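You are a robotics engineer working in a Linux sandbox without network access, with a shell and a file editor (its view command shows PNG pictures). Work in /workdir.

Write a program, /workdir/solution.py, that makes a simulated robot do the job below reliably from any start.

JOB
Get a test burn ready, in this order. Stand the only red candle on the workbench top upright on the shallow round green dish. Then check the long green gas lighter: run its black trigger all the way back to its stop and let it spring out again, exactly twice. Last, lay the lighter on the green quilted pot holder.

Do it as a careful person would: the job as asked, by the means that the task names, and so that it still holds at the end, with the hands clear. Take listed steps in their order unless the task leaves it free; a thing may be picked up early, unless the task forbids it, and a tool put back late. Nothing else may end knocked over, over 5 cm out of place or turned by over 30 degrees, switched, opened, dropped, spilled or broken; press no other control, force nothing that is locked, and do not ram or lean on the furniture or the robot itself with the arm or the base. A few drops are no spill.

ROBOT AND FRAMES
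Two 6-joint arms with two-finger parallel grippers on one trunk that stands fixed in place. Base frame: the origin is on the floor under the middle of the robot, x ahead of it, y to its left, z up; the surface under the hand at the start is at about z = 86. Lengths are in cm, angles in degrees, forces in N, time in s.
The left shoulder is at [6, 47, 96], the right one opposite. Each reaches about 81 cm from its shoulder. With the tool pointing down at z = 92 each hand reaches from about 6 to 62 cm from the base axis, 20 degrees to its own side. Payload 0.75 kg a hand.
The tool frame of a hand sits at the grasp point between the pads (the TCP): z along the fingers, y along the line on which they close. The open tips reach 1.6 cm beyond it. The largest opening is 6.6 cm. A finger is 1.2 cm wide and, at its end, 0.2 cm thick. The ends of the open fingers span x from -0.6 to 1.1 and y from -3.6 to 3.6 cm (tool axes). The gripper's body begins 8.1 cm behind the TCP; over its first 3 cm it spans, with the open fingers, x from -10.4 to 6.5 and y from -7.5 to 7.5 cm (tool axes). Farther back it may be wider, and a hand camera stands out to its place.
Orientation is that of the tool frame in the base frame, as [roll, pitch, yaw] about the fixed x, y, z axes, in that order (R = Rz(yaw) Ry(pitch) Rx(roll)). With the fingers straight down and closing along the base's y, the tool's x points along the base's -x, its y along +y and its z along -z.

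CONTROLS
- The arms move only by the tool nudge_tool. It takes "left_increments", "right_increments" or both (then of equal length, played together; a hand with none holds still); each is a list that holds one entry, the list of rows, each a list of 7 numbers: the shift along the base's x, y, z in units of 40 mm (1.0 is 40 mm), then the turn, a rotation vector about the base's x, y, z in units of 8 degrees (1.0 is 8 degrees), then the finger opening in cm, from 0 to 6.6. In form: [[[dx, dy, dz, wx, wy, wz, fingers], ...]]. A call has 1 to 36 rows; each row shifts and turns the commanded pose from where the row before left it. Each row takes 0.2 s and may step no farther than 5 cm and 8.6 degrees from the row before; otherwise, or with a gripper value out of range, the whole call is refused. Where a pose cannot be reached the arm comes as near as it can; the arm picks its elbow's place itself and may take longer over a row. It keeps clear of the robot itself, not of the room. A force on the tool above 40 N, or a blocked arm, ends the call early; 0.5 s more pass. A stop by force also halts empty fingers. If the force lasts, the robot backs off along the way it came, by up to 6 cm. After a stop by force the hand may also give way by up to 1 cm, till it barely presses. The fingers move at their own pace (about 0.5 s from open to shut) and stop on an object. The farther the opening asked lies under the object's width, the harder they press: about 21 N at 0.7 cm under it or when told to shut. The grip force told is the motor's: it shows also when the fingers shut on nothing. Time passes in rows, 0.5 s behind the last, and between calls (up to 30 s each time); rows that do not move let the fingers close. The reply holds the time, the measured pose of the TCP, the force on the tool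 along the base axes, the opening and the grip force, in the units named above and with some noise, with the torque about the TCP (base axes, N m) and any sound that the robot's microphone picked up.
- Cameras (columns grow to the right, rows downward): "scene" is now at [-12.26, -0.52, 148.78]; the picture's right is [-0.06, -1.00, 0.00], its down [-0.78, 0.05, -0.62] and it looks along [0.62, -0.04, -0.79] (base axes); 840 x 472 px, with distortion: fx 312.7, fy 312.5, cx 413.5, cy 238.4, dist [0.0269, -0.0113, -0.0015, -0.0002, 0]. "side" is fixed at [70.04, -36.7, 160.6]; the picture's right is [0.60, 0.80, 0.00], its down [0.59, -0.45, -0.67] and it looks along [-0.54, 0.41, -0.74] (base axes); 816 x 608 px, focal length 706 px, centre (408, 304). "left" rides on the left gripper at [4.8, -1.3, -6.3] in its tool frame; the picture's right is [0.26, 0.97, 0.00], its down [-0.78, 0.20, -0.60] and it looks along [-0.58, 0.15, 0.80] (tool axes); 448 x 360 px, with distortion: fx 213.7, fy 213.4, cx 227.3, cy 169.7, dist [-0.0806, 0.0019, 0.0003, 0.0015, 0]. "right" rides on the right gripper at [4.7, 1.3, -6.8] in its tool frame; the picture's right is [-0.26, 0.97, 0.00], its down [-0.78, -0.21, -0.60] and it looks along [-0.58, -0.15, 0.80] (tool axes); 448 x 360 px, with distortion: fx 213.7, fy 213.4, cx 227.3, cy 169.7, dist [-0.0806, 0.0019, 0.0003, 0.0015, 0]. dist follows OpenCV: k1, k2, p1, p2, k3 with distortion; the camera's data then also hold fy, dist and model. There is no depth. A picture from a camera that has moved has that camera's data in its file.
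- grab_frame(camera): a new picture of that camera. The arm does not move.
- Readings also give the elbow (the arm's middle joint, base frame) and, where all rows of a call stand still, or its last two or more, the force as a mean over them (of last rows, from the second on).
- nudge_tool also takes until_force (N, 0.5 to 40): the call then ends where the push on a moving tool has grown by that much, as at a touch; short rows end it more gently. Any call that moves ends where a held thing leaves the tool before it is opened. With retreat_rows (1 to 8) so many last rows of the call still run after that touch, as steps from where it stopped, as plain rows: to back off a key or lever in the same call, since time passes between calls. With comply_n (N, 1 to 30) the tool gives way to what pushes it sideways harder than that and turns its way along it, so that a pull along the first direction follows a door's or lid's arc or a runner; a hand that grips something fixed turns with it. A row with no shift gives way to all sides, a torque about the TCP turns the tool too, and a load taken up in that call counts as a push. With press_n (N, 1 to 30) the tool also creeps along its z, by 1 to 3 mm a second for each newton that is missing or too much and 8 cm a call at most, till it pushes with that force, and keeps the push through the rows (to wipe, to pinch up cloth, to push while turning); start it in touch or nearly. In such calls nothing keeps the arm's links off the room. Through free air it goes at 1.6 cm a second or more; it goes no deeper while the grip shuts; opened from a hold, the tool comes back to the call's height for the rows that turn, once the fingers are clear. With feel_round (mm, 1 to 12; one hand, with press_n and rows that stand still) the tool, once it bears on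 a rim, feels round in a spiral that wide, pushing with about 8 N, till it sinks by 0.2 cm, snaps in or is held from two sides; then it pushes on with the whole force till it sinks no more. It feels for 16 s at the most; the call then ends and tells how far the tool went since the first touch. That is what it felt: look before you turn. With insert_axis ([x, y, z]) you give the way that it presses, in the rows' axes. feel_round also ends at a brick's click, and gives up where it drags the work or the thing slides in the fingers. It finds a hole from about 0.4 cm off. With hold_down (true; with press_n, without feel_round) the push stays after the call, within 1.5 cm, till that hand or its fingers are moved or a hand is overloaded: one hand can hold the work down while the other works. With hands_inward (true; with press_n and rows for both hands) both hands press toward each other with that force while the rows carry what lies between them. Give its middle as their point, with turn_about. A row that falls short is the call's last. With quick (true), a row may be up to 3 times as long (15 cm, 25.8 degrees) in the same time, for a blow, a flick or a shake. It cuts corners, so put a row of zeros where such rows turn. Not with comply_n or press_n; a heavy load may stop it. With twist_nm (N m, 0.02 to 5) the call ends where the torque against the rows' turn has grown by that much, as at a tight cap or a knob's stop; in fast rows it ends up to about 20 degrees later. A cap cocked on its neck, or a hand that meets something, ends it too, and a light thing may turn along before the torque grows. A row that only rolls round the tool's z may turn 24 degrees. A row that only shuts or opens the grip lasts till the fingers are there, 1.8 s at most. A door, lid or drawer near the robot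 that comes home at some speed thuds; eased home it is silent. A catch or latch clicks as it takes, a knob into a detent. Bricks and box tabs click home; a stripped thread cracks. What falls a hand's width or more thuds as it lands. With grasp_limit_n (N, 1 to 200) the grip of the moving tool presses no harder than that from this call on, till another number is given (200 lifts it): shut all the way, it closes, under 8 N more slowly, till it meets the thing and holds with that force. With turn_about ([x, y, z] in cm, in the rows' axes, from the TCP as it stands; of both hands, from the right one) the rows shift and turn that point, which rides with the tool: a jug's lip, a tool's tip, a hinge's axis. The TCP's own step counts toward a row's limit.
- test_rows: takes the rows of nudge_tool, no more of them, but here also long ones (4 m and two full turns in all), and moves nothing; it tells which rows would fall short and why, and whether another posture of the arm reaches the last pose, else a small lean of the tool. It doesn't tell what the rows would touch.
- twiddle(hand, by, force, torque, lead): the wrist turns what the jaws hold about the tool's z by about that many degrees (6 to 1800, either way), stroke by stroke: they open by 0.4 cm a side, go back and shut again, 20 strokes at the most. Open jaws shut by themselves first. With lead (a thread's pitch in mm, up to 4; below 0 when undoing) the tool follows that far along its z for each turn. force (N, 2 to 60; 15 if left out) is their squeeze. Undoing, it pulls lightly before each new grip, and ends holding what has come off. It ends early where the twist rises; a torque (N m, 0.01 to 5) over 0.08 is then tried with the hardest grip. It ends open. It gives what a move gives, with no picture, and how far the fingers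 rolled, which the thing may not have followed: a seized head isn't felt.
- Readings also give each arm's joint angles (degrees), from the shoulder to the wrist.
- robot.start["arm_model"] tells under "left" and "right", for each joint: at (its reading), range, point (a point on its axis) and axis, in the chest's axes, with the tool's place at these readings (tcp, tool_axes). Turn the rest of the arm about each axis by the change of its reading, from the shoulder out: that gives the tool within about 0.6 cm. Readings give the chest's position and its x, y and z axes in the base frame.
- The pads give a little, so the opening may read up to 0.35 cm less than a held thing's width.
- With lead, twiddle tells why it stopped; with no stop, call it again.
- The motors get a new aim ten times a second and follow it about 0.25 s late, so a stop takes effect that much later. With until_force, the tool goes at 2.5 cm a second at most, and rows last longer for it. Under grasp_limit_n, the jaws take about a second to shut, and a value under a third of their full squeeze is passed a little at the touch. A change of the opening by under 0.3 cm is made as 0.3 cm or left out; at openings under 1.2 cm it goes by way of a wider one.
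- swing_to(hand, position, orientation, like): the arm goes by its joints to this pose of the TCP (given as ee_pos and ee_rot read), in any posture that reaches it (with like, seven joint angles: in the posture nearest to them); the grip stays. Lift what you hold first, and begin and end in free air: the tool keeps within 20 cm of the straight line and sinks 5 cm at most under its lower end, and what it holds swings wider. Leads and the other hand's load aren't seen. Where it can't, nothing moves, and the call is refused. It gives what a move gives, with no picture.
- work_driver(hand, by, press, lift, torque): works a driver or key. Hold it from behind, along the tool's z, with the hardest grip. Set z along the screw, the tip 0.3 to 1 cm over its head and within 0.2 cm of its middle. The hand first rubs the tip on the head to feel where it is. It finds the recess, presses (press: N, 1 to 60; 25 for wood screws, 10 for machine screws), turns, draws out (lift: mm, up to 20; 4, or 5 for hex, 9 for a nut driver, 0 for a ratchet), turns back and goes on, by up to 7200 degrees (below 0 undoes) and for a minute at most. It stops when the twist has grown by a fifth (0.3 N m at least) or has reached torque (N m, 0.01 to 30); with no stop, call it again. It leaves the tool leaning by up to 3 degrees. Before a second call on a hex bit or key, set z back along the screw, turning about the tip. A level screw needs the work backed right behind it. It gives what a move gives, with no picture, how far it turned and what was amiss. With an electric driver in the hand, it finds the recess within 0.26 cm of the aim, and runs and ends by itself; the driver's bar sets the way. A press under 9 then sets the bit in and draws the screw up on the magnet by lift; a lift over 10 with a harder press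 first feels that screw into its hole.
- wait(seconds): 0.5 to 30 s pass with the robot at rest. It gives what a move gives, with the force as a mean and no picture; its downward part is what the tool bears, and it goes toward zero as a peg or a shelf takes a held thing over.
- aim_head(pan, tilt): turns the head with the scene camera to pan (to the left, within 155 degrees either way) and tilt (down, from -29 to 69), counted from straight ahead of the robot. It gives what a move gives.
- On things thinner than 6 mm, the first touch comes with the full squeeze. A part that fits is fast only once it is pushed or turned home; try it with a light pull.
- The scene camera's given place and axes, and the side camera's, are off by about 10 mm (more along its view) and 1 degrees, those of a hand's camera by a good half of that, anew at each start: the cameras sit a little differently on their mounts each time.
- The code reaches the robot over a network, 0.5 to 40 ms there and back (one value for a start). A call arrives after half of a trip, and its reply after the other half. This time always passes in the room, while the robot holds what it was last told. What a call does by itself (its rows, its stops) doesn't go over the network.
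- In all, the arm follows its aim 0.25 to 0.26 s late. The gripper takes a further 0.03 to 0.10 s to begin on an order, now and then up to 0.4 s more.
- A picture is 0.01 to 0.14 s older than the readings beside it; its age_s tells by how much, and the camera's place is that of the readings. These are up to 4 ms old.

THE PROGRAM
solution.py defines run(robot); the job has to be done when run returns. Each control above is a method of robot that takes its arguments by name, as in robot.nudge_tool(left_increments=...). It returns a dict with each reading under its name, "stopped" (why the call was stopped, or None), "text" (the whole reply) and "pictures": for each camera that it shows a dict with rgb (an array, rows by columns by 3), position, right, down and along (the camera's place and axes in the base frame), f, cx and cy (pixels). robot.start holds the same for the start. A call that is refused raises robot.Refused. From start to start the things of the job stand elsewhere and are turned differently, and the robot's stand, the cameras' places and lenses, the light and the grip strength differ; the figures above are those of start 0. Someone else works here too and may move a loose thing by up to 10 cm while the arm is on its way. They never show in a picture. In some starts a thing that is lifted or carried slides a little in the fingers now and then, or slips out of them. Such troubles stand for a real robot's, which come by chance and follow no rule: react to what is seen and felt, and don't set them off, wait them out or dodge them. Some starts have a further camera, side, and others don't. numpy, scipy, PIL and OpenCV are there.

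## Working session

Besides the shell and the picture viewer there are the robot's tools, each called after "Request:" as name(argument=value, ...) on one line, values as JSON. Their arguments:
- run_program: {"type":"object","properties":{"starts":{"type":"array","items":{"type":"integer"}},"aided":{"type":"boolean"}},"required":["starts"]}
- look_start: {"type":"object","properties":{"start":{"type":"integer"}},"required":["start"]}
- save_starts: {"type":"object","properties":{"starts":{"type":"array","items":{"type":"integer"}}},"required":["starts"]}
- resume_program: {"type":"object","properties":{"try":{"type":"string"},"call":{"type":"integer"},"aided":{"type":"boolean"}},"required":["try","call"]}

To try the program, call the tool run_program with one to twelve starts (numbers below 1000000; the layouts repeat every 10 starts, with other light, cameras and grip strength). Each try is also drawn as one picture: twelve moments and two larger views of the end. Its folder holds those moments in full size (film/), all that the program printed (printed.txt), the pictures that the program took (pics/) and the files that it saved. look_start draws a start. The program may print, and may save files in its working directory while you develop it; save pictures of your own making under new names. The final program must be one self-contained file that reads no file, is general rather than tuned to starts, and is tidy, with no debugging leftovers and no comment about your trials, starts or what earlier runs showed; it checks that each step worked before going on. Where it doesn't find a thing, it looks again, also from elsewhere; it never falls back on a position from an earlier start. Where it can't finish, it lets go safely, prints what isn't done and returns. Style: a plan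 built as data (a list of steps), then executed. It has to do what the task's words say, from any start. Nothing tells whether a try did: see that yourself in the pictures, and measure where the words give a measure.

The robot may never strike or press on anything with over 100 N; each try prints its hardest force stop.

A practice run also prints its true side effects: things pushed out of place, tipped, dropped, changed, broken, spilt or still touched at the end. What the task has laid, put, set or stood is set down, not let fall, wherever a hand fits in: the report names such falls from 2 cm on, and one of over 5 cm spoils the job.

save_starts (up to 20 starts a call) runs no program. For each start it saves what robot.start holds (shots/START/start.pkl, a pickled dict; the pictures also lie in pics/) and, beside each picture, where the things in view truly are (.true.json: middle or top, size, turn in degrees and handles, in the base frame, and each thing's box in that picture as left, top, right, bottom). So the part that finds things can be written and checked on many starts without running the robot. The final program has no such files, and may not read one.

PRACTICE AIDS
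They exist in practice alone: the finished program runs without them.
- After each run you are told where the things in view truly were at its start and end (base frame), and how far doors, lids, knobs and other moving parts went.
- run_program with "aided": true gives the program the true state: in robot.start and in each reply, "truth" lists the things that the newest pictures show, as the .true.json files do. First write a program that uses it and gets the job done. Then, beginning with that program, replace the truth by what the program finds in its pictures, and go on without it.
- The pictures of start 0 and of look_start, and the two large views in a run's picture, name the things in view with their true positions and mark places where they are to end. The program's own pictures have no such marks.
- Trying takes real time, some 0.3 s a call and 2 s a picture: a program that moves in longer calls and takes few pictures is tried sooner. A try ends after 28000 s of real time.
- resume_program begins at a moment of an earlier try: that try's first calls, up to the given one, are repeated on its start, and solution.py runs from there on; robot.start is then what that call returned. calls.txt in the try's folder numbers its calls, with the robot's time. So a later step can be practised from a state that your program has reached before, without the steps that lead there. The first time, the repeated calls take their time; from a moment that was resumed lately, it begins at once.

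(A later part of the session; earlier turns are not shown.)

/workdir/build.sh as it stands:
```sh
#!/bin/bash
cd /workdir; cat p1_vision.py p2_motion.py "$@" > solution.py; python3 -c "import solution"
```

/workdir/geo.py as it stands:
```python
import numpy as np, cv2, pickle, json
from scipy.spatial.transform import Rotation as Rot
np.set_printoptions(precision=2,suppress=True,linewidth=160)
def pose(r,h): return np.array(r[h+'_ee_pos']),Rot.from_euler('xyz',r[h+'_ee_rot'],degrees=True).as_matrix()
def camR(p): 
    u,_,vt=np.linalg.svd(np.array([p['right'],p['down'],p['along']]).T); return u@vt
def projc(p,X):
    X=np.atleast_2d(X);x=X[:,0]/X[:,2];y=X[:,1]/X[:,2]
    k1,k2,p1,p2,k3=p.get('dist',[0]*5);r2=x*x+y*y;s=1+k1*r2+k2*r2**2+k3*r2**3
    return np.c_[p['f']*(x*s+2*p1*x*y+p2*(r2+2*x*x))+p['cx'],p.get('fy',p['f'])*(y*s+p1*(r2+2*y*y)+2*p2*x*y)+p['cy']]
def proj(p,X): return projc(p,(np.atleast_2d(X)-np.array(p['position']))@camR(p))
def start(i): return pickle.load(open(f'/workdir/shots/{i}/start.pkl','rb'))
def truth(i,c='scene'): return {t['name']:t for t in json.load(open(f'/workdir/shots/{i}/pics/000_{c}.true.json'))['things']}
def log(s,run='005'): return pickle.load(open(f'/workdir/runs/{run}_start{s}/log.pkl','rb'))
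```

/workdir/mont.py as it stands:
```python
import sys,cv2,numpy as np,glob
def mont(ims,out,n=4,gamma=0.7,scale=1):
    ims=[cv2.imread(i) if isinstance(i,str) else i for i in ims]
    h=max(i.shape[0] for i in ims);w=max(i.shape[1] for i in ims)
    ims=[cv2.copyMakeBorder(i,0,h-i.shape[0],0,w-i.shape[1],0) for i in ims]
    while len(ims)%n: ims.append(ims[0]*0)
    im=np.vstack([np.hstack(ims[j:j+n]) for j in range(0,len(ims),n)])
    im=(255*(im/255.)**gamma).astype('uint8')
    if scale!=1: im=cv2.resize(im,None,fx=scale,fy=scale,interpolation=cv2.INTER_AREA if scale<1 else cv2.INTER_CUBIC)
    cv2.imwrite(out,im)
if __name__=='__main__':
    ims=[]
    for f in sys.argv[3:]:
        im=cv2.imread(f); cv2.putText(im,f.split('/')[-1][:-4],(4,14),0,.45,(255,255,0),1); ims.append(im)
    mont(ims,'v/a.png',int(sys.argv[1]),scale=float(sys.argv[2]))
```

Request:
run_program(starts=[40,41,42,43,44,45,46,47,48,49], aided=false)

```text
start 40: the program ran to its end; ended at 157 s after 149 calls; force stops 0; side effects: none; picture: runs/017_start40/film.png
truly, at the start (base frame, cm): red candle middle [44.3, 0.7, 89.2], turned 28.0 degrees; candle dish middle [30.1, -22.3, 86.8], turned -102.0 degrees; lighter trigger middle [26.6, 0.3, 88.4], slid to -0.0 (shut 0.0, open 0.5); long gas lighter middle [26.0, 1.9, 87.0], turned 19.0 degrees; pot holder middle [32.0, 31.9, 86.6], turned 73.0 degrees; nail middle [52.7, 15.2, 90.2], turned -90.0 degrees; wicked tealight cup middle [51.5, 8.6, 87.3], turned -90.0 degrees; kitchen scale tare button middle [49.1, -25.0, 87.9], slid to -0.0 (shut 0.0, open 0.2); second mould cavity middle [52.7, 15.2, 87.1], slid to -0.0 (shut 0.0, open 0.0); wicked tealight cup middle [51.9, 2.8, 87.3], turned -90.0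 degrees; silicone candle mould middle [55.5, 18.0, 89.4], turned -90.0 degrees; wicked tealight cup middle [57.7, 8.6, 87.3], turned -90.0 degrees; kitchen scale middle [58.0, -19.9, 86.9], turned -93.0 degrees; wicked tealight cup middle [58.1, 2.8, 87.3], turned -90.0 degrees; packing drawer middle [43.2, -0.1, 73.1], slid to 0.0 (shut 0.0, open 38.0)
truly, at the end (base frame, cm): red candle middle [29.5, -22.8, 89.7], turned 27.0 degrees; candle dish middle [30.1, -22.3, 86.8], turned -102.0 degrees; lighter trigger middle [33.2, 32.3, 89.5], slid to -0.0 (shut 0.0, open 0.5); long gas lighter middle [32.2, 33.8, 88.1], turned 32.0 degrees; pot holder middle [32.0, 31.9, 86.6], turned 73.0 degrees; enamel saucepan middle [60.6, 64.5, 90.4], turned 52.0 degrees; tool drawer middle [43.2, 59.7, 73.1], slid to 0.0 (shut 0.0, open 38.0); kitchen scale tare button middle [49.1, -25.0, 87.9], slid to -0.0 (shut 0.0, open 0.2)
truly, parts that move: lighter trigger slides from 0 (shut) to 5 (open) mm: -0 at the start, -0 to 5 on the way, -0 at the end; kitchen scale tare button slides from 0 (shut) to 2 (open) mm: -0 at the start, -0 to -0 on the way, -0 at the end; second mould cavity slides from 0 (shut) to 0 (open) mm: -0 at the start, -0 to -0 on the way, -0 at the end; packing drawer slides from 0 (shut) to 380 (open) mm: 0 at the start, 0 to 0 on the way, 0 at the end; tool drawer slides from 0 (shut) to 380 (open) mm: 0 at the start, 0 to 0 on the way, 0 at the end
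Done.

start 41: the program ran to its end; ended at 143 s after 143 calls; force stops 0; side effects: none; picture: runs/017_start41/film.png
truly, at the start (base frame, cm): red candle middle [35.8, -24.5, 89.2], turned -10.0 degrees; candle dish middle [24.5, -31.7, 86.8], turned -179.0 degrees; lighter trigger middle [33.2, -2.2, 88.4], slid to -0.0 (shut 0.0, open 0.5); long gas lighter middle [32.8, -3.9, 87.0], turned 167.0 degrees; pot holder middle [33.4, 30.0, 86.6], turned 10.0 degrees; wicked tealight cup middle [44.4, 3.5, 87.3], turned -90.0 degrees; wicked tealight cup middle [44.8, -2.3, 87.3], turned -90.0 degrees; wicked tealight cup middle [50.6, 3.5, 87.3], turned -90.0 degrees; kitchen scale tare button middle [42.0, -30.1, 87.9], slid to -0.0 (shut 0.0, open 0.2); wicked tealight cup middle [51.0, -2.3, 87.3], turned -90.0 degrees; silicone candle mould middle [55.5, 18.0, 89.4], turned -90.0 degrees; kitchen scale middle [50.9, -25.0, 86.9], turned -93.0 degrees; nail middle [58.3, 15.2, 90.2], turned -90.0 degrees; packing drawer middle [43.2, -0.1, 73.1], slid to 0.0 (shut 0.0, open 38.0)
truly, at the end (base frame, cm): red candle middle [24.4, -32.1, 89.7], turned -9.0 degrees; candle dish middle [24.5, -31.7, 86.8], turned -179.0 degrees; lighter trigger middle [32.9, 28.5, 89.4], slid to -0.0 (shut 0.0, open 0.5); long gas lighter middle [32.0, 27.2, 88.0], turned 145.0 degrees; pot holder middle [33.4, 30.0, 86.6], turned 10.0 degrees; enamel saucepan middle [60.6, 64.5, 90.4], turned 52.0 degrees; tool drawer middle [43.2, 59.7, 73.1], slid to 0.0 (shut 0.0, open 38.0); kitchen scale tare button middle [42.0, -30.1, 87.9], slid to -0.0 (shut 0.0, open 0.2)
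truly, parts that move: lighter trigger slides from 0 (shut) to 5 (open) mm: -0 at the start, -0 to 5 on the way, -0 at the end; kitchen scale tare button slides from 0 (shut) to 2 (open) mm: -0 at the start, -0 to -0 on the way, -0 at the end; packing drawer slides from 0 (shut) to 380 (open) mm: 0 at the start, 0 to 0 on the way, 0 at the end; tool drawer slides from 0 (shut) to 380 (open) mm: 0 at the start, 0 to 0 on the way, 0 at the end
Done.

start 42: the program ran to its end; ended at 139 s after 133 calls; force stops 0; side effects: none; picture: runs/017_start42/film.png
truly, at the start (base frame, cm): red candle middle [40.7, 1.6, 89.2], turned -141.0 degrees; candle dish middle [33.2, -22.9, 86.8], turned 177.0 degrees; lighter trigger middle [25.1, 18.3, 88.4], slid to -0.0 (shut 0.0, open 0.5); long gas lighter middle [26.1, 16.8, 87.0], turned -147.0 degrees; pot holder middle [31.5, 42.4, 86.6], turned 16.0 degrees; wicked tealight cup middle [46.6, 7.7, 87.3], turned -90.0 degrees; kitchen scale tare button middle [43.8, -20.0, 87.9], slid to -0.0 (shut 0.0, open 0.2); wicked tealight cup middle [46.2, 13.5, 87.3], turned -90.0 degrees; wicked tealight cup middle [52.8, 7.7, 87.3], turned -90.0 degrees; kitchen scale middle [52.7, -15.0, 86.9], turned -93.0 degrees; wicked tealight cup middle [52.4, 13.5, 87.3], turned -90.0 degrees; packing drawer middle [43.2, 9.9, 73.1], slid to 0.0 (shut 0.0, open 38.0); nail middle [52.7, 30.8, 90.2], turned -90.0 degrees; nail middle [52.7, 25.2, 90.2], turned -90.0 degrees; second mould cavity middle [52.7, 25.2, 87.1], slid to -0.0 (shut 0.0, open 0.0); first mould cavity middle [52.7, 30.8, 87.1], slid to -0.0 (shut 0.0, open 0.0)
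truly, at the end (base frame, cm): red candle middle [33.0, -22.9, 89.7], turned -133.0 degrees; candle dish middle [33.2, -22.9, 86.8], turned 177.0 degrees; lighter trigger middle [32.3, 41.3, 89.4], slid to -0.0 (shut 0.0, open 0.5); long gas lighter middle [31.6, 39.7, 88.0], turned 158.0 degrees; pot holder middle [31.5, 42.4, 86.6], turned 16.0 degrees; enamel saucepan middle [60.6, 74.5, 90.4], turned 52.0 degrees; tool drawer middle [43.2, 69.7, 73.1], slid to 0.0 (shut 0.0, open 38.0); nail middle [52.7, 30.8, 90.2], turned -90.0 degrees
truly, parts that move: lighter trigger slides from 0 (shut) to 5 (open) mm: -0 at the start, -0 to 5 on the way, -0 at the end; kitchen scale tare button slides from 0 (shut) to 2 (open) mm: -0 at the start, -0 to -0 on the way, -0 at the end; packing drawer slides from 0 (shut) to 380 (open) mm: 0 at the start, 0 to 0 on the way, 0 at the end; second mould cavity slides from 0 (shut) to 0 (open) mm: -0 at the start, -0 to -0 on the way, -0 at the end; first mould cavity slides from 0 (shut) to 0 (open) mm: -0 at the start, -0 to -0 on the way, -0 at the end; tool drawer slides from 0 (shut) to 380 (open) mm: 0 at the start, 0 to 0 on the way, 0 at the end; fourth mould cavity slides from 0 (shut) to 0 (open) mm: -0 at the start, -0 to -0 on the way, -0 at the end; third mould cavity slides from 0 (shut) to 0 (open) mm: -0 at the start, -0 to -0 on the way, -0 at the end
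Done.

start 43: the program ran to its end; ended at 173 s after 168 calls; force stops 0; side effects: none; picture: runs/017_start43/film.png
truly, at the start (base frame, cm): red candle middle [46.4, 0.1, 89.2], turned 80.0 degrees; candle dish middle [31.6, -19.4, 86.8], turned 133.0 degrees; lighter trigger middle [37.3, -0.8, 88.4], slid to -0.0 (shut 0.0, open 0.5); long gas lighter middle [37.2, 0.9, 87.0], turned 2.0 degrees; pot holder middle [40.4, 42.5, 86.6], turned 29.0 degrees; kitchen scale tare button middle [47.9, -20.1, 87.9], slid to -0.0 (shut 0.0, open 0.2); wicked tealight cup middle [50.3, 13.5, 87.3], turned -90.0 degrees; wicked tealight cup middle [50.7, 7.7, 87.3], turned -90.0 degrees; wicked tealight cup middle [56.5, 13.5, 87.3], turned -90.0 degrees; wicked tealight cup middle [56.9, 7.7, 87.3], turned -90.0 degrees; kitchen scale middle [56.8, -15.0, 86.9], turned -93.0 degrees; nail middle [57.7, 25.2, 90.2], turned -90.0 degrees; nail middle [57.7, 30.8, 90.2], turned -90.0 degrees; packing drawer middle [48.2, 9.9, 73.1], slid to 0.0 (shut 0.0, open 38.0); silicone candle mould middle [60.5, 28.0, 89.4], turned -90.0 degrees; nail middle [63.3, 25.2, 90.2], turned -90.0 degrees
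truly, at the end (base frame, cm): red candle middle [31.6, -19.7, 89.7], turned 80.0 degrees; candle dish middle [31.6, -19.4, 86.8], turned 133.0 degrees; lighter trigger middle [41.0, 42.2, 89.5], slid to -0.0 (shut 0.0, open 0.5); long gas lighter middle [41.2, 43.9, 88.1], turned -8.0 degrees; pot holder middle [40.4, 42.5, 86.6], turned 29.0 degrees; enamel saucepan middle [65.6, 74.5, 90.4], turned 52.0 degrees; tool drawer middle [48.3, 69.7, 73.1], slid to 0.0 (shut 0.0, open 38.0)
truly, parts that move: lighter trigger slides from 0 (shut) to 5 (open) mm: -0 at the start, -0 to 5 on the way, -0 at the end; kitchen scale tare button slides from 0 (shut) to 2 (open) mm: -0 at the start, -0 to -0 on the way, -0 at the end; packing drawer slides from 0 (shut) to 380 (open) mm: 0 at the start, 0 to 0 on the way, 0 at the end; tool drawer slides from 0 (shut) to 380 (open) mm: 0 at the start, 0 to 0 on the way, 0 at the end
Done.

start 44: the program ran to its end; ended at 150 s after 148 calls; force stops 0; side effects: none; picture: runs/017_start44/film.png
truly, at the start (base frame, cm): red candle middle [46.0, -10.9, 89.2], turned -139.0 degrees; candle dish middle [34.5, -24.4, 86.8], turned -19.0 degrees; lighter trigger middle [43.3, 6.2, 88.4], slid to -0.0 (shut 0.0, open 0.5); long gas lighter middle [41.6, 6.0, 87.0], turned 96.0 degrees; pot holder middle [33.6, 20.7, 86.6], turned -178.0 degrees; nail middle [57.7, 20.2, 90.2], turned -90.0 degrees; nail middle [57.7, 25.8, 90.2], turned -90.0 degrees; wicked tealight cup middle [56.5, 2.5, 87.3], turned -90.0 degrees; silicone candle mould middle [60.5, 23.0, 89.4], turned -90.0 degrees; wicked tealight cup middle [56.9, -3.3, 87.3], turned -90.0 degrees; nail middle [63.3, 20.2, 90.2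], turned -90.0 degrees; packing drawer middle [48.2, 4.9, 73.1], slid to 0.0 (shut 0.0, open 38.0); nail middle [63.3, 25.8, 90.2], turned -90.0 degrees; wicked tealight cup middle [62.7, 2.5, 87.3], turned -90.0 degrees
truly, at the end (base frame, cm): red candle middle [34.2, -24.5, 89.7], turned -140.0 degrees; candle dish middle [34.5, -24.4, 86.8], turned -19.0 degrees; lighter trigger middle [34.0, 21.2, 89.4], slid to -0.0 (shut 0.0, open 0.5); long gas lighter middle [32.7, 20.2, 88.1], turned 129.0 degrees; pot holder middle [33.6, 20.7, 86.6], turned -178.0 degrees; enamel saucepan middle [65.6, 69.5, 90.4], turned 52.0 degrees; tool drawer middle [48.2, 64.7, 73.1], slid to 0.0 (shut 0.0, open 38.0); kitchen scale tare button middle [54.1, -31.1, 87.9], slid to -0.0 (shut 0.0, open 0.2)
truly, parts that move: lighter trigger slides from 0 (shut) to 5 (open) mm: -0 at the start, -0 to 5 on the way, -0 at the end; packing drawer slides from 0 (shut) to 380 (open) mm: 0 at the start, 0 to 0 on the way, 0 at the end; tool drawer slides from 0 (shut) to 380 (open) mm: 0 at the start, 0 to 0 on the way, 0 at the end; kitchen scale tare button slides from 0 (shut) to 2 (open) mm: -0 at the start, -0 to -0 on the way, -0 at the end
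Done.

start 45: the program ran to its end; ended at 147 s after 136 calls; force stops 0; side effects: none; picture: runs/017_start45/film.png
truly, at the start (base frame, cm): red candle middle [55.2, -7.0, 89.2], turned 96.0 degrees; candle dish middle [39.8, -18.0, 86.8], turned -97.0 degrees; lighter trigger middle [40.3, 11.4, 88.4], slid to -0.0 (shut 0.0, open 0.5); long gas lighter middle [41.5, 10.2, 87.0], turned -135.0 degrees; pot holder middle [42.5, 39.2, 86.6], turned -67.0 degrees; nail middle [62.7, 25.8, 90.2], turned -90.0 degrees; nail middle [62.7, 20.2, 90.2], turned -90.0 degrees; silicone candle mould middle [65.5, 23.0, 89.4], turned -90.0 degrees; nail middle [68.3, 25.8, 90.2], turned -90.0 degrees; wicked tealight cup middle [55.5, 8.5, 87.3], turned -90.0 degrees; nail middle [68.3, 20.2, 90.2], turned -90.0 degrees; wicked tealight cup middle [61.7, 8.5, 87.3], turned -90.0 degrees; wicked tealight cup middle [55.9, 2.7, 87.3], turned -90.0 degrees; wicked tealight cup middle [62.1, 2.7, 87.3], turned -90.0 degrees
truly, at the end (base frame, cm): red candle middle [39.7, -17.7, 89.7], turned 97.0 degrees; candle dish middle [39.8, -18.0, 86.8], turned -97.0 degrees; lighter trigger middle [41.3, 39.1, 89.5], slid to -0.0 (shut 0.0, open 0.5); long gas lighter middle [41.0, 37.4, 88.1], turned 168.0 degrees; pot holder middle [42.5, 39.2, 86.6], turned -68.0 degrees; tool drawer middle [53.2, 64.7, 73.1], slid to 0.0 (shut 0.0, open 38.0); enamel saucepan middle [70.6, 69.5, 90.4], turned 52.0 degrees
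truly, parts that move: lighter trigger slides from 0 (shut) to 5 (open) mm: -0 at the start, -0 to 5 on the way, -0 at the end; tool drawer slides from 0 (shut) to 380 (open) mm: 0 at the start, 0 to 0 on the way, 0 at the end; kitchen scale tare button slides from 0 (shut) to 2 (open) mm: -0 at the start, -0 to -0 on the way, -0 at the end; packing drawer slides from 0 (shut) to 380 (open) mm: 0 at the start, 0 to 0 on the way, 0 at the end
Done.

start 46: the program ran to its end; ended at 172 s after 162 calls; force stops 0; side effects: none; picture: runs/017_start46/film.png
truly, at the start (base frame, cm): red candle middle [51.6, -20.7, 89.2], turned -87.0 degrees; candle dish middle [40.5, -13.6, 86.8], turned -83.0 degrees; lighter trigger middle [31.2, 3.6, 88.4], slid to -0.0 (shut 0.0, open 0.5); long gas lighter middle [30.3, 5.1, 87.0], turned 31.0 degrees; pot holder middle [39.7, 28.0, 86.6], turned 147.0 degrees; nail middle [57.7, 15.2, 90.2], turned -90.0 degrees; nail middle [57.7, 20.8, 90.2], turned -90.0 degrees; silicone candle mould middle [60.5, 18.0, 89.4], turned -90.0 degrees; nail middle [63.3, 15.2, 90.2], turned -90.0 degrees; nail middle [63.3, 20.8, 90.2], turned -90.0 degrees; wicked tealight cup middle [61.0, 3.5, 87.3], turned -90.0 degrees; packing drawer middle [48.2, -0.1, 73.1], slid to 0.0 (shut 0.0, open 38.0); wicked tealight cup middle [61.4, -2.3, 87.3], turned -90.0 degrees; kitchen scale tare button middle [58.6, -30.0, 87.9], slid to -0.0 (shut 0.0, open 0.2)
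truly, at the end (base frame, cm): red candle middle [40.5, -13.5, 89.7], turned -87.0 degrees; candle dish middle [40.5, -13.6, 86.8], turned -83.0 degrees; lighter trigger middle [40.9, 28.2, 89.4], slid to -0.0 (shut 0.0, open 0.5); long gas lighter middle [40.5, 29.9, 88.1], turned 10.0 degrees; pot holder middle [39.7, 28.0, 86.6], turned 147.0 degrees; enamel saucepan middle [65.6, 64.5, 90.4], turned 52.0 degrees; tool drawer middle [48.2, 59.7, 73.1], slid to 0.0 (shut 0.0, open 38.0)
truly, parts that move: lighter trigger slides from 0 (shut) to 5 (open) mm: -0 at the start, -0 to 5 on the way, -0 at the end; packing drawer slides from 0 (shut) to 380 (open) mm: 0 at the start, 0 to 0 on the way, 0 at the end; kitchen scale tare button slides from 0 (shut) to 2 (open) mm: -0 at the start, -0 to -0 on the way, -0 at the end; tool drawer slides from 0 (shut) to 380 (open) mm: 0 at the start, 0 to 0 on the way, 0 at the end
Trying to lay the lighter on the pot holder: it slipped out of the fingers
Done.

start 47: the program ran to its end; ended at 159 s after 155 calls; force stops 0; side effects: none; picture: runs/017_start47/film.png
truly, at the start (base frame, cm): red candle middle [48.3, -2.6, 89.2], turned 32.0 degrees; candle dish middle [34.7, -17.4, 86.8], turned -122.0 degrees; lighter trigger middle [32.7, 2.1, 88.4], slid to -0.0 (shut 0.0, open 0.5); long gas lighter middle [32.2, 3.7, 87.0], turned 18.0 degrees; pot holder middle [44.2, 42.4, 86.6], turned -3.0 degrees; nail middle [57.7, 25.2, 90.2], turned -90.0 degrees; nail middle [57.7, 30.8, 90.2], turned -90.0 degrees; second mould cavity middle [57.7, 25.2, 87.1], slid to -0.0 (shut 0.0, open 0.0); first mould cavity middle [57.7, 30.8, 87.1], slid to -0.0 (shut 0.0, open 0.0); silicone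 candle mould middle [60.5, 28.0, 89.4], turned -90.0 degrees; wicked tealight cup middle [56.5, 10.5, 87.3], turned -90.0 degrees; nail middle [63.3, 25.2, 90.2], turned -90.0 degrees; nail middle [63.3, 30.8, 90.2], turned -90.0 degrees; wicked tealight cup middle [56.9, 4.7, 87.3], turned -90.0 degrees; fourth mould cavity middle [63.3, 25.2, 87.1], slid to -0.0 (shut 0.0, open 0.0); third mould cavity middle [63.3, 30.8, 87.1], slid to -0.0 (shut 0.0, open 0.0)
truly, at the end (base frame, cm): red candle middle [34.5, -17.7, 89.7], turned 32.0 degrees; candle dish middle [34.7, -17.4, 86.8], turned -122.0 degrees; lighter trigger middle [44.3, 40.5, 89.5], slid to -0.0 (shut 0.0, open 0.5); long gas lighter middle [43.2, 41.9, 88.1], turned 41.0 degrees; pot holder middle [44.2, 42.4, 86.6], turned -3.0 degrees; enamel saucepan middle [65.6, 74.5, 90.4], turned 52.0 degrees; tool drawer middle [48.3, 69.7, 73.1], slid to 0.0 (shut 0.0, open 38.0)
truly, parts that move: lighter trigger slides from 0 (shut) to 5 (open) mm: -0 at the start, -0 to 5 on the way, -0 at the end; second mould cavity slides from 0 (shut) to 0 (open) mm: -0 at the start, -0 to -0 on the way, -0 at the end; first mould cavity slides from 0 (shut) to 0 (open) mm: -0 at the start, -0 to -0 on the way, -0 at the end; fourth mould cavity slides from 0 (shut) to 0 (open) mm: -0 at the start, -0 to -0 on the way, -0 at the end; third mould cavity slides from 0 (shut) to 0 (open) mm: -0 at the start, -0 to -0 on the way, -0 at the end; tool drawer slides from 0 (shut) to 380 (open) mm: 0 at the start, 0 to 0 on the way, 0 at the end; kitchen scale tare button slides from 0 (shut) to 2 (open) mm: -0 at the start, -0 to -0 on the way, -0 at the end; packing drawer slides from 0 (shut) to 380 (open)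 mm: 0 at the start, 0 to 0 on the way, 0 at the end
Done.

start 48: the program ran to its end; ended at 179 s after 164 calls; force stops 0; side effects: none; picture: runs/017_start48/film.png
truly, at the start (base frame, cm): red candle middle [42.0, 9.7, 89.2], turned 126.0 degrees; candle dish middle [25.8, -15.7, 86.8], turned 128.0 degrees; lighter trigger middle [29.0, 5.4, 88.4], slid to -0.0 (shut 0.0, open 0.5); long gas lighter middle [28.1, 6.9, 87.0], turned 31.0 degrees; pot holder middle [32.3, 43.0, 86.6], turned 13.0 degrees; kitchen scale tare button middle [49.1, -21.3, 87.9], slid to -0.0 (shut 0.0, open 0.2); nail middle [52.7, 20.2, 90.2], turned -90.0 degrees; nail middle [52.7, 25.8, 90.2], turned -90.0 degrees; wicked tealight cup middle [51.9, 6.5, 87.3], turned -90.0 degrees; silicone candle mould middle [55.5, 23.0, 89.4], turned -90.0 degrees; wicked tealight cup middle [51.5, 12.3, 87.3], turned -90.0 degrees; nail middle [58.3, 20.2, 90.2], turned -90.0 degrees; kitchen scale middle [58.0, -16.2, 86.9], turned -93.0 degrees; nail middle [58.3, 25.8, 90.2], turned -90.0 degrees; wicked tealight cup middle [58.1, 6.5, 87.3], turned -90.0 degrees; packing drawer middle [43.2, 4.9, 73.1], slid to 0.0 (shut 0.0, open 38.0)
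truly, at the end (base frame, cm): red candle middle [25.6, -15.8, 89.7], turned 107.0 degrees; candle dish middle [25.8, -15.7, 86.8], turned 128.0 degrees; lighter trigger middle [32.1, 41.3, 89.5], slid to -0.0 (shut 0.0, open 0.5); long gas lighter middle [30.8, 42.4, 88.1], turned 52.0 degrees; pot holder middle [32.3, 43.0, 86.6], turned 13.0 degrees; enamel saucepan middle [60.6, 69.5, 90.4], turned 52.0 degrees; tool drawer middle [43.2, 64.7, 73.1], slid to 0.0 (shut 0.0, open 38.0)
truly, parts that move: lighter trigger slides from 0 (shut) to 5 (open) mm: -0 at the start, -0 to 5 on the way, -0 at the end; kitchen scale tare button slides from 0 (shut) to 2 (open) mm: -0 at the start, -0 to -0 on the way, -0 at the end; packing drawer slides from 0 (shut) to 380 (open) mm: 0 at the start, 0 to 0 on the way, 0 at the end; tool drawer slides from 0 (shut) to 380 (open) mm: 0 at the start, 0 to 0 on the way, 0 at the end
Trying to lay the lighter on the pot holder: it slipped out of the fingers
Done.

start 49: the program ran to its end; ended at 435 s after 473 calls; force stops 0; side effects: none; picture: runs/017_start49/film.png
truly, at the start (base frame, cm): red candle middle [46.7, 9.1, 89.2], turned 27.0 degrees; candle dish middle [36.9, -13.8, 86.8], turned 168.0 degrees; lighter trigger middle [33.5, 7.6, 88.4], slid to -0.0 (shut 0.0, open 0.5); long gas lighter middle [34.5, 6.2, 87.0], turned -145.0 degrees; pot holder middle [42.5, 31.6, 86.6], turned 170.0 degrees; nail middle [57.7, 25.2, 90.2], turned -90.0 degrees; nail middle [57.7, 30.8, 90.2], turned -90.0 degrees; second mould cavity middle [57.7, 25.2, 87.1], slid to -0.0 (shut 0.0, open 0.0); first mould cavity middle [57.7, 30.8, 87.1], slid to -0.0 (shut 0.0, open 0.0); silicone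 candle mould middle [60.5, 28.0, 89.4], turned -90.0 degrees; nail middle [63.3, 25.2, 90.2], turned -90.0 degrees; wicked tealight cup middle [59.9, 13.5, 87.3], turned -90.0 degrees; nail middle [63.3, 30.8, 90.2], turned -90.0 degrees; fourth mould cavity middle [63.3, 25.2, 87.1], slid to -0.0 (shut 0.0, open 0.0); third mould cavity middle [63.3, 30.8, 87.1], slid to -0.0 (shut 0.0, open 0.0); wicked tealight cup middle [60.3, 7.7, 87.3], turned -90.0 degrees
truly, at the end (base frame, cm): red candle middle [46.2, 9.0, 89.2], turned 21.0 degrees; candle dish middle [36.9, -13.8, 86.8], turned 168.0 degrees; lighter trigger middle [33.5, 7.6, 88.4], slid to -0.0 (shut 0.0, open 0.5); long gas lighter middle [34.5, 6.2, 87.0], turned -145.0 degrees; pot holder middle [42.5, 31.6, 86.6], turned 170.0 degrees; enamel saucepan middle [65.6, 74.5, 90.4], turned 52.0 degrees; tool drawer middle [48.2, 69.7, 73.1], slid to 0.0 (shut 0.0, open 38.0)
truly, parts that move: lighter trigger slides from 0 (shut) to 5 (open) mm: -0 at the start, -0 to -0 on the way, -0 at the end; second mould cavity slides from 0 (shut) to 0 (open) mm: -0 at the start, -0 to -0 on the way, -0 at the end; first mould cavity slides from 0 (shut) to 0 (open) mm: -0 at the start, -0 to -0 on the way, -0 at the end; fourth mould cavity slides from 0 (shut) to 0 (open) mm: -0 at the start, -0 to -0 on the way, -0 at the end; third mould cavity slides from 0 (shut) to 0 (open) mm: -0 at the start, -0 to -0 on the way, -0 at the end; kitchen scale tare button slides from 0 (shut) to 2 (open) mm: -0 at the start, -0 to -0 on the way, -0 at the end; tool drawer slides from 0 (shut) to 380 (open) mm: 0 at the start, 0 to 0 on the way, 0 at the end; packing drawer slides from 0 (shut) to 380 (open) mm: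 0 at the start, 0 to 0 on the way, 0 at the end
Trying to stand the red candle on the dish: the green dish could not be reached and made out from above
Trying to stand the red candle on the dish: the green dish could not be reached and made out from above
Trying to stand the red candle on the dish: the green dish could not be reached and made out from above
Trying to stand the red candle on the dish: the green dish could not be reached and made out from above
Trying to stand the red candle on the dish: the green dish could not be reached and made out from above
Trying to stand the red candle on the dish: the green dish could not be reached and made out from above
Not done: stand the red candle on the dish; work the trigger the first time; work the trigger the second time; lay the lighter on the pot holder; leave both in place with the hands clear
```

```bash
cd /workdir && ls runs/017_start49 runs/017_start49/pics | head -70; sed -n 1,90p runs/017_start49/calls.txt | cut -c1-150; cat shf.py
```

```text
runs/017_start49:
calls.txt
film
film.png
pics
printed.txt
solution.py

runs/017_start49/pics:
000_left.json
000_left.png
000_right.json
000_right.png
000_scene.json
000_scene.png
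000_side.json
000_side.png
002_left.json
002_left.png
005_right.json
005_right.png
007_scene.json
007_scene.png
008_scene.json
008_scene.png
012_right.json
012_right.png
014_right.json
014_right.png
016_right.json
016_right.png
019_right.json
019_right.png
029_right.json
029_right.png
033_right.json
033_right.png
034_scene.json
034_scene.png
036_right.json
036_right.png
039_right.json
039_right.png
040_scene.json
040_scene.png
043_right.json
043_right.png
046_right.json
046_right.png
047_scene.json
047_scene.png
050_right.json
050_right.png
053_right.json
053_right.png
054_scene.json
054_scene.png
096_scene.json
096_scene.png
097_scene.json
097_scene.png
101_right.json
101_right.png
103_right.json
103_right.png
105_right.json
105_right.png
109_right.json
109_right.png
118_right.json
1 3.2 s nudge_tool
2 3.2 s grab_frame
3 7.1 s nudge_tool
4 7.1 s grab_frame
5 8.4 s aim_head
6 8.4 s grab_frame
7 8.6 s grab_frame
8 13.5 s nudge_tool
9 14.5 s nudge_tool
10 14.5 s grab_frame
11 15.9 s nudge_tool
12 15.9 s grab_frame
13 17.1 s nudge_tool
14 17.1 s grab_frame
15 17.9 s nudge_tool
16 19.3 s nudge_tool
17 19.3 s grab_frame
18 20.5 s nudge_tool
19 21.9 s nudge_tool
20 23.0 s nudge_tool
21 24.2 s nudge_tool
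22 25.9 s nudge_tool
23 27.6 s nudge_tool
24 29.4 s nudge_tool
25 29.4 s grab_frame
26 31.0 s nudge_tool
27 31.7 s nudge_tool
28 31.8 s grab_frame
29 31.9 s grab_frame
30 33.3 s nudge_tool
31 33.3 s grab_frame
32 34.6 s nudge_tool
33 35.3 s nudge_tool
34 35.4 s grab_frame
35 35.5 s grab_frame
36 36.7 s nudge_tool
37 37.5 s nudge_tool
38 37.5 s grab_frame
39 39.1 s nudge_tool
40 39.9 s nudge_tool
41 39.9 s grab_frame
42 40.0 s grab_frame
43 41.5 s nudge_tool
44 42.4 s nudge_tool
45 42.4 s grab_frame
46 43.9 s nudge_tool
47 44.6 s nudge_tool
48 44.7 s grab_frame
49 44.8 s grab_frame
50 46.0 s nudge_tool
51 47.9 s nudge_tool
52 49.7 s nudge_tool
53 50.6 s nudge_tool
54 51.4 s nudge_tool
55 52.1 s nudge_tool
56 52.9 s nudge_tool
57 53.6 s nudge_tool
58 54.4 s nudge_tool
59 55.1 s nudge_tool
60 55.9 s nudge_tool
61 56.6 s nudge_tool
62 57.4 s nudge_tool
63 58.1 s nudge_tool
64 58.8 s nudge_tool
65 59.6 s nudge_tool
66 60.3 s nudge_tool
67 61.1 s nudge_tool
68 61.8 s nudge_tool
69 62.5 s nudge_tool
70 63.3 s nudge_tool
71 64.0 s nudge_tool
72 64.8 s nudge_tool
73 65.5 s nudge_tool
74 66.3 s nudge_tool
75 67.0 s nudge_tool
76 67.8 s nudge_tool
77 68.5 s nudge_tool
78 69.3 s nudge_tool
79 70.2 s nudge_tool
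80 71.6 s nudge_tool
81 72.9 s nudge_tool
82 74.2 s nudge_tool
83 75.4 s nudge_tool
84 79.9 s nudge_tool
85 80.0 s grab_frame
86 80.1 s grab_frame
87 85.3 s nudge_tool
88 86.2 s nudge_tool
89 86.2 s grab_frame
90 87.7 s nudge_tool
from dev import *
# draws what was found on line: shf.py "[(run,start,pic),...]" ncols scale
ims=[]
for run,s,i in eval(sys.argv[1]):
    L,M=load(s,'%03d'%run);l=L[i];p=pic(l,M);a=None
    for n,v in l.get('found',{}).items():
        if v: a=draw(l,p,SH[n],V.Sighting(*v),im=a)
    ims.append(a if a is not None else cv2.resize(l['p']['rgb'][:,:,::-1],None,fx=2,fy=2))
mont(ims,'v/a.png',int(sys.argv[2]),gamma=.7,scale=float(sys.argv[3]))
```

View /workdir/runs/017_start49/film.png

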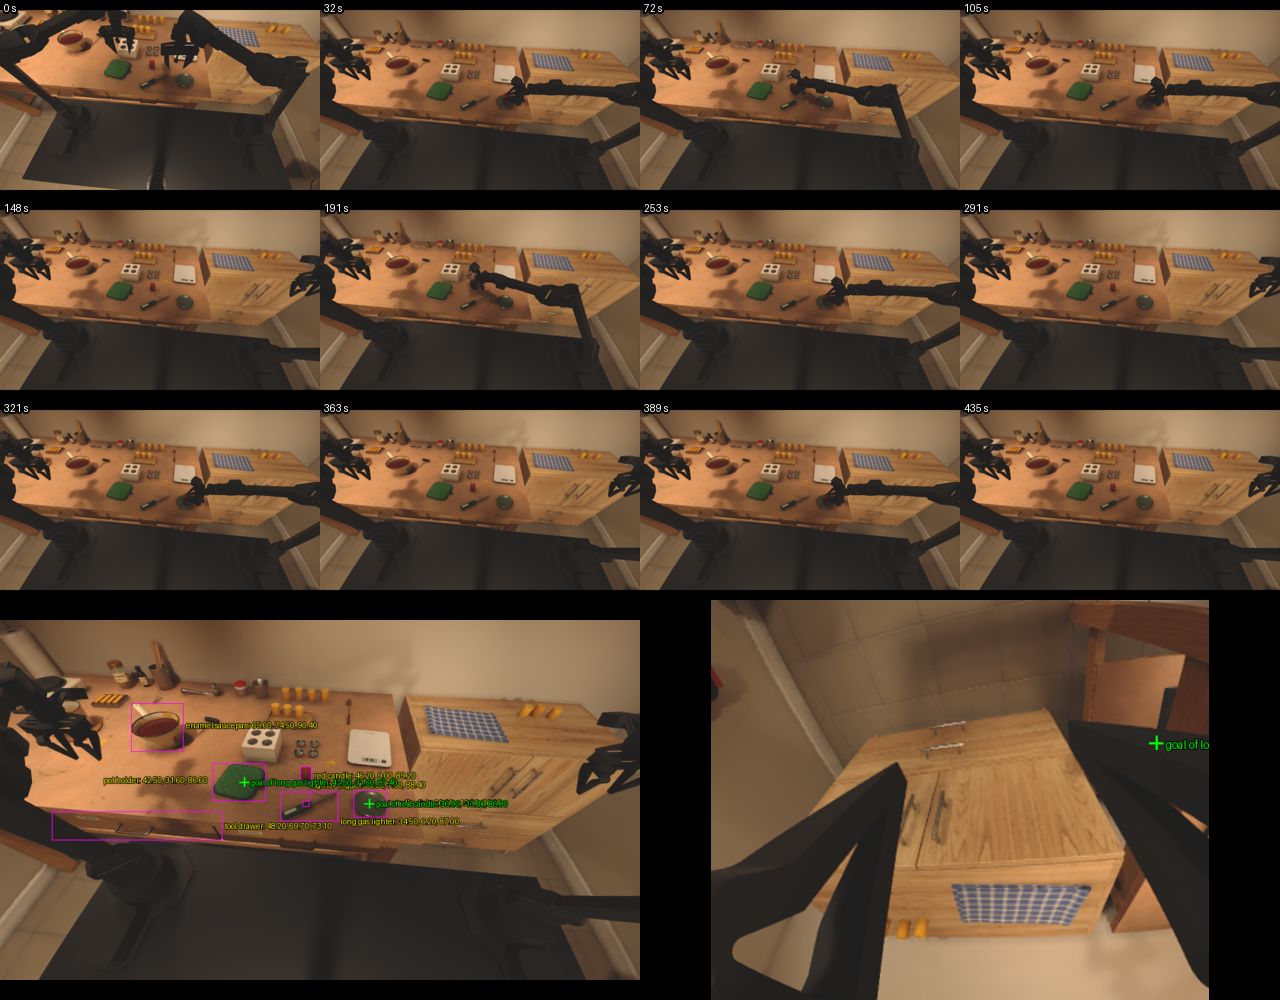

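```bash
cd /workdir && python3 - <<'E'
from dev import *
ims=[cv2.imread(f'runs/017_start49/pics/{n}_right.png') for n in ('029','033','036','039','043','046')]
mont(ims,'v/a.png',3,gamma=.7,scale=1)
E
cat dev.py; ./build.sh shim.py
```

```text
from geo import *
from mont import mont
import importlib,sys
import p1_vision as V
def mounts(L):
    M={}
    for l in L:
        if l['tag']=='park':
            h=l['cam'];P,R=pose(l['r'],h);p=V.Picture(l['p']);M[h]=V.calibrate_mount(p,R.T@(p.position-P),R.T@p.axes,l['r'][h+'_opening'])
    return M
def pic(l,M):
    p=V.Picture(l['p']);h=l['cam']
    if h!='scene':
        P,R=pose(l['r'],h);p.position=P+R@M[h][0];p.axes=R@M[h][1];p.pivot=P
        o=l['r'][h+'_opening']
        for s in(-1,1):
            for c in (V.finger_corners(o,s,1.5),(V.KNUCKLE+[0,o/2,0])*[1,s,1]): p.hide(p.project(P+c@R.T))
    return p
def draw(l,p,shape,s,col=(0,255,255),im=None):
    im=cv2.resize(l['p']['rgb'][:,:,::-1],None,fx=2,fy=2,interpolation=cv2.INTER_CUBIC) if im is None else im
    for cloud,c in shape:
        u=p.project(s.position+cloud@s.axes.T);pts,_=V.outline(cloud,u,70)
        for q in p.project(s.position+pts@s.axes.T): cv2.circle(im,tuple(int(round(2*x+.5)) for x in q),1,col,-1)
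    return im
def tpose(l,n):
    t=l['T'][n];c=np.array(t['centre'])
    if n=='red candle': return c-[0,0,3.2-V.CANDLE_HALF],np.eye(3)
    if n=='long gas lighter': R=V.rot([0,0,t['yaw']+90]);return c-5.055*R[:,0],R
    c[2]=86;return c,V.rot([0,0,t['yaw']])

SH={'red candle':V.CANDLE,'candle dish':V.DISH,'pot holder':V.HOLDER,'long gas lighter':V.LIGHTER}
F={'red candle':V.find_candle,'candle dish':V.find_dish,'pot holder':V.find_holder,'long gas lighter':V.find_lighter}
def load(s,run):
    L,M,_=log(s,run)
    return L,(mounts(L) if run=='005' else M)
```

View /workdir/v/a.png

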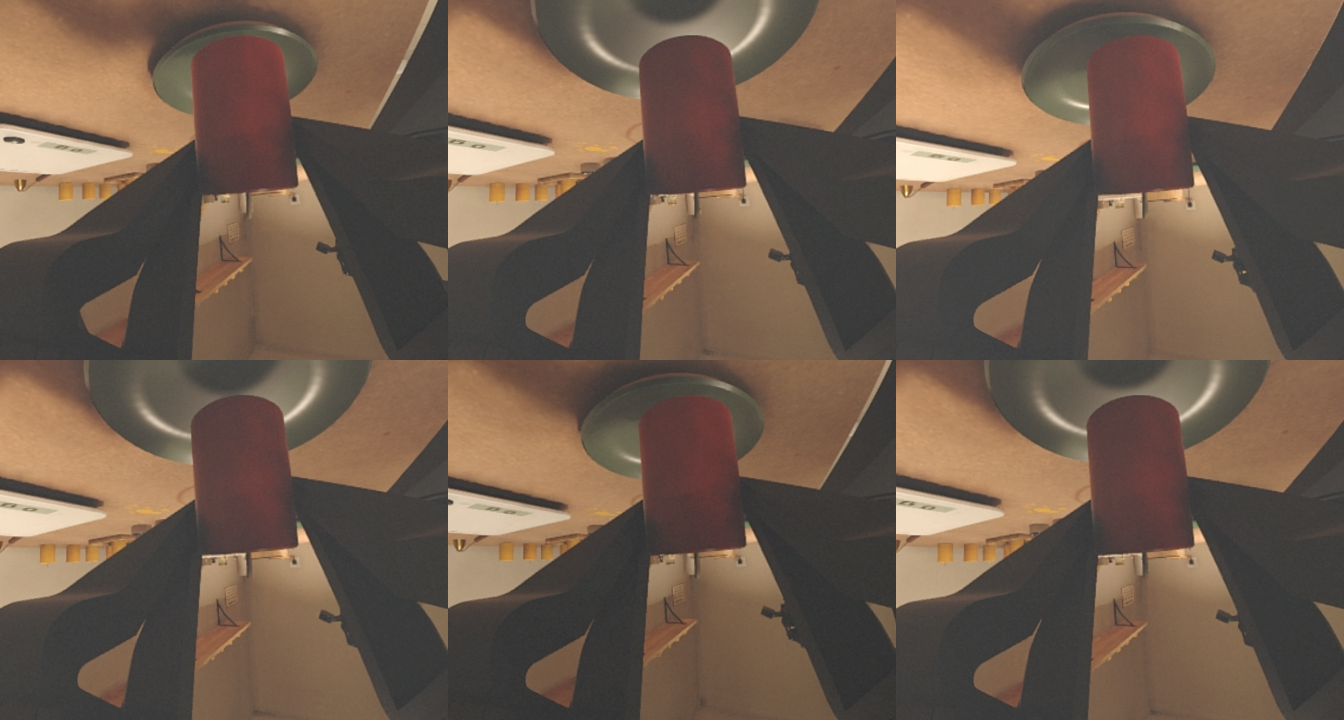

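Request:
run_program(starts=[49], aided=true)

```text
start 49: the program ran to its end; ended at 439 s after 480 calls; force stops 0; side effects: none; picture: runs/018_start49/film.png
truly, at the start (base frame, cm): red candle middle [46.7, 9.1, 89.2], turned 27.0 degrees; candle dish middle [36.9, -13.8, 86.8], turned 168.0 degrees; lighter trigger middle [33.5, 7.6, 88.4], slid to -0.0 (shut 0.0, open 0.5); long gas lighter middle [34.5, 6.2, 87.0], turned -145.0 degrees; pot holder middle [42.5, 31.6, 86.6], turned 170.0 degrees; nail middle [57.7, 25.2, 90.2], turned -90.0 degrees; nail middle [57.7, 30.8, 90.2], turned -90.0 degrees; second mould cavity middle [57.7, 25.2, 87.1], slid to -0.0 (shut 0.0, open 0.0); first mould cavity middle [57.7, 30.8, 87.1], slid to -0.0 (shut 0.0, open 0.0); silicone candle mould middle [60.5, 28.0, 89.4], turned -90.0 degrees; nail middle [63.3, 25.2, 90.2], turned -90.0 degrees; wicked tealight cup middle [59.9, 13.5, 87.3], turned -90.0 degrees; nail middle [63.3, 30.8, 90.2], turned -90.0 degrees; fourth mould cavity middle [63.3, 25.2, 87.1], slid to -0.0 (shut 0.0, open 0.0); third mould cavity middle [63.3, 30.8, 87.1], slid to -0.0 (shut 0.0, open 0.0); wicked tealight cup middle [60.3, 7.7, 87.3], turned -90.0 degrees
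truly, at the end (base frame, cm): red candle middle [46.3, 8.8, 89.2], turned 22.0 degrees; candle dish middle [36.9, -13.8, 86.8], turned 168.0 degrees; lighter trigger middle [33.5, 7.6, 88.4], slid to -0.0 (shut 0.0, open 0.5); long gas lighter middle [34.5, 6.2, 87.0], turned -145.0 degrees; pot holder middle [42.5, 31.6, 86.6], turned 170.0 degrees; enamel saucepan middle [65.6, 74.5, 90.4], turned 52.0 degrees; tool drawer middle [48.2, 69.7, 73.1], slid to 0.0 (shut 0.0, open 38.0)
truly, parts that move: lighter trigger slides from 0 (shut) to 5 (open) mm: -0 at the start, -0 to -0 on the way, -0 at the end; second mould cavity slides from 0 (shut) to 0 (open) mm: -0 at the start, -0 to -0 on the way, -0 at the end; first mould cavity slides from 0 (shut) to 0 (open) mm: -0 at the start, -0 to -0 on the way, -0 at the end; fourth mould cavity slides from 0 (shut) to 0 (open) mm: -0 at the start, -0 to -0 on the way, -0 at the end; third mould cavity slides from 0 (shut) to 0 (open) mm: -0 at the start, -0 to -0 on the way, -0 at the end; kitchen scale tare button slides from 0 (shut) to 2 (open) mm: -0 at the start, -0 to -0 on the way, -0 at the end; tool drawer slides from 0 (shut) to 380 (open) mm: 0 at the start, 0 to 0 on the way, 0 at the end; packing drawer slides from 0 (shut) to 380 (open) mm: 0 at the start, 0 to 0 on the way, 0 at the end
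Trying to stand the red candle on the dish: the green dish could not be reached and made out from above
Trying to stand the red candle on the dish: the green dish could not be reached and made out from above
Trying to stand the red candle on the dish: the green dish could not be reached and made out from above
Trying to stand the red candle on the dish: the green dish could not be reached and made out from above
Trying to stand the red candle on the dish: the green dish could not be reached and made out from above
Trying to stand the red candle on the dish: the green dish could not be reached and made out from above
Not done: stand the red candle on the dish; work the trigger the first time; work the trigger the second time; lay the lighter on the pot holder; leave both in place with the hands clear
```

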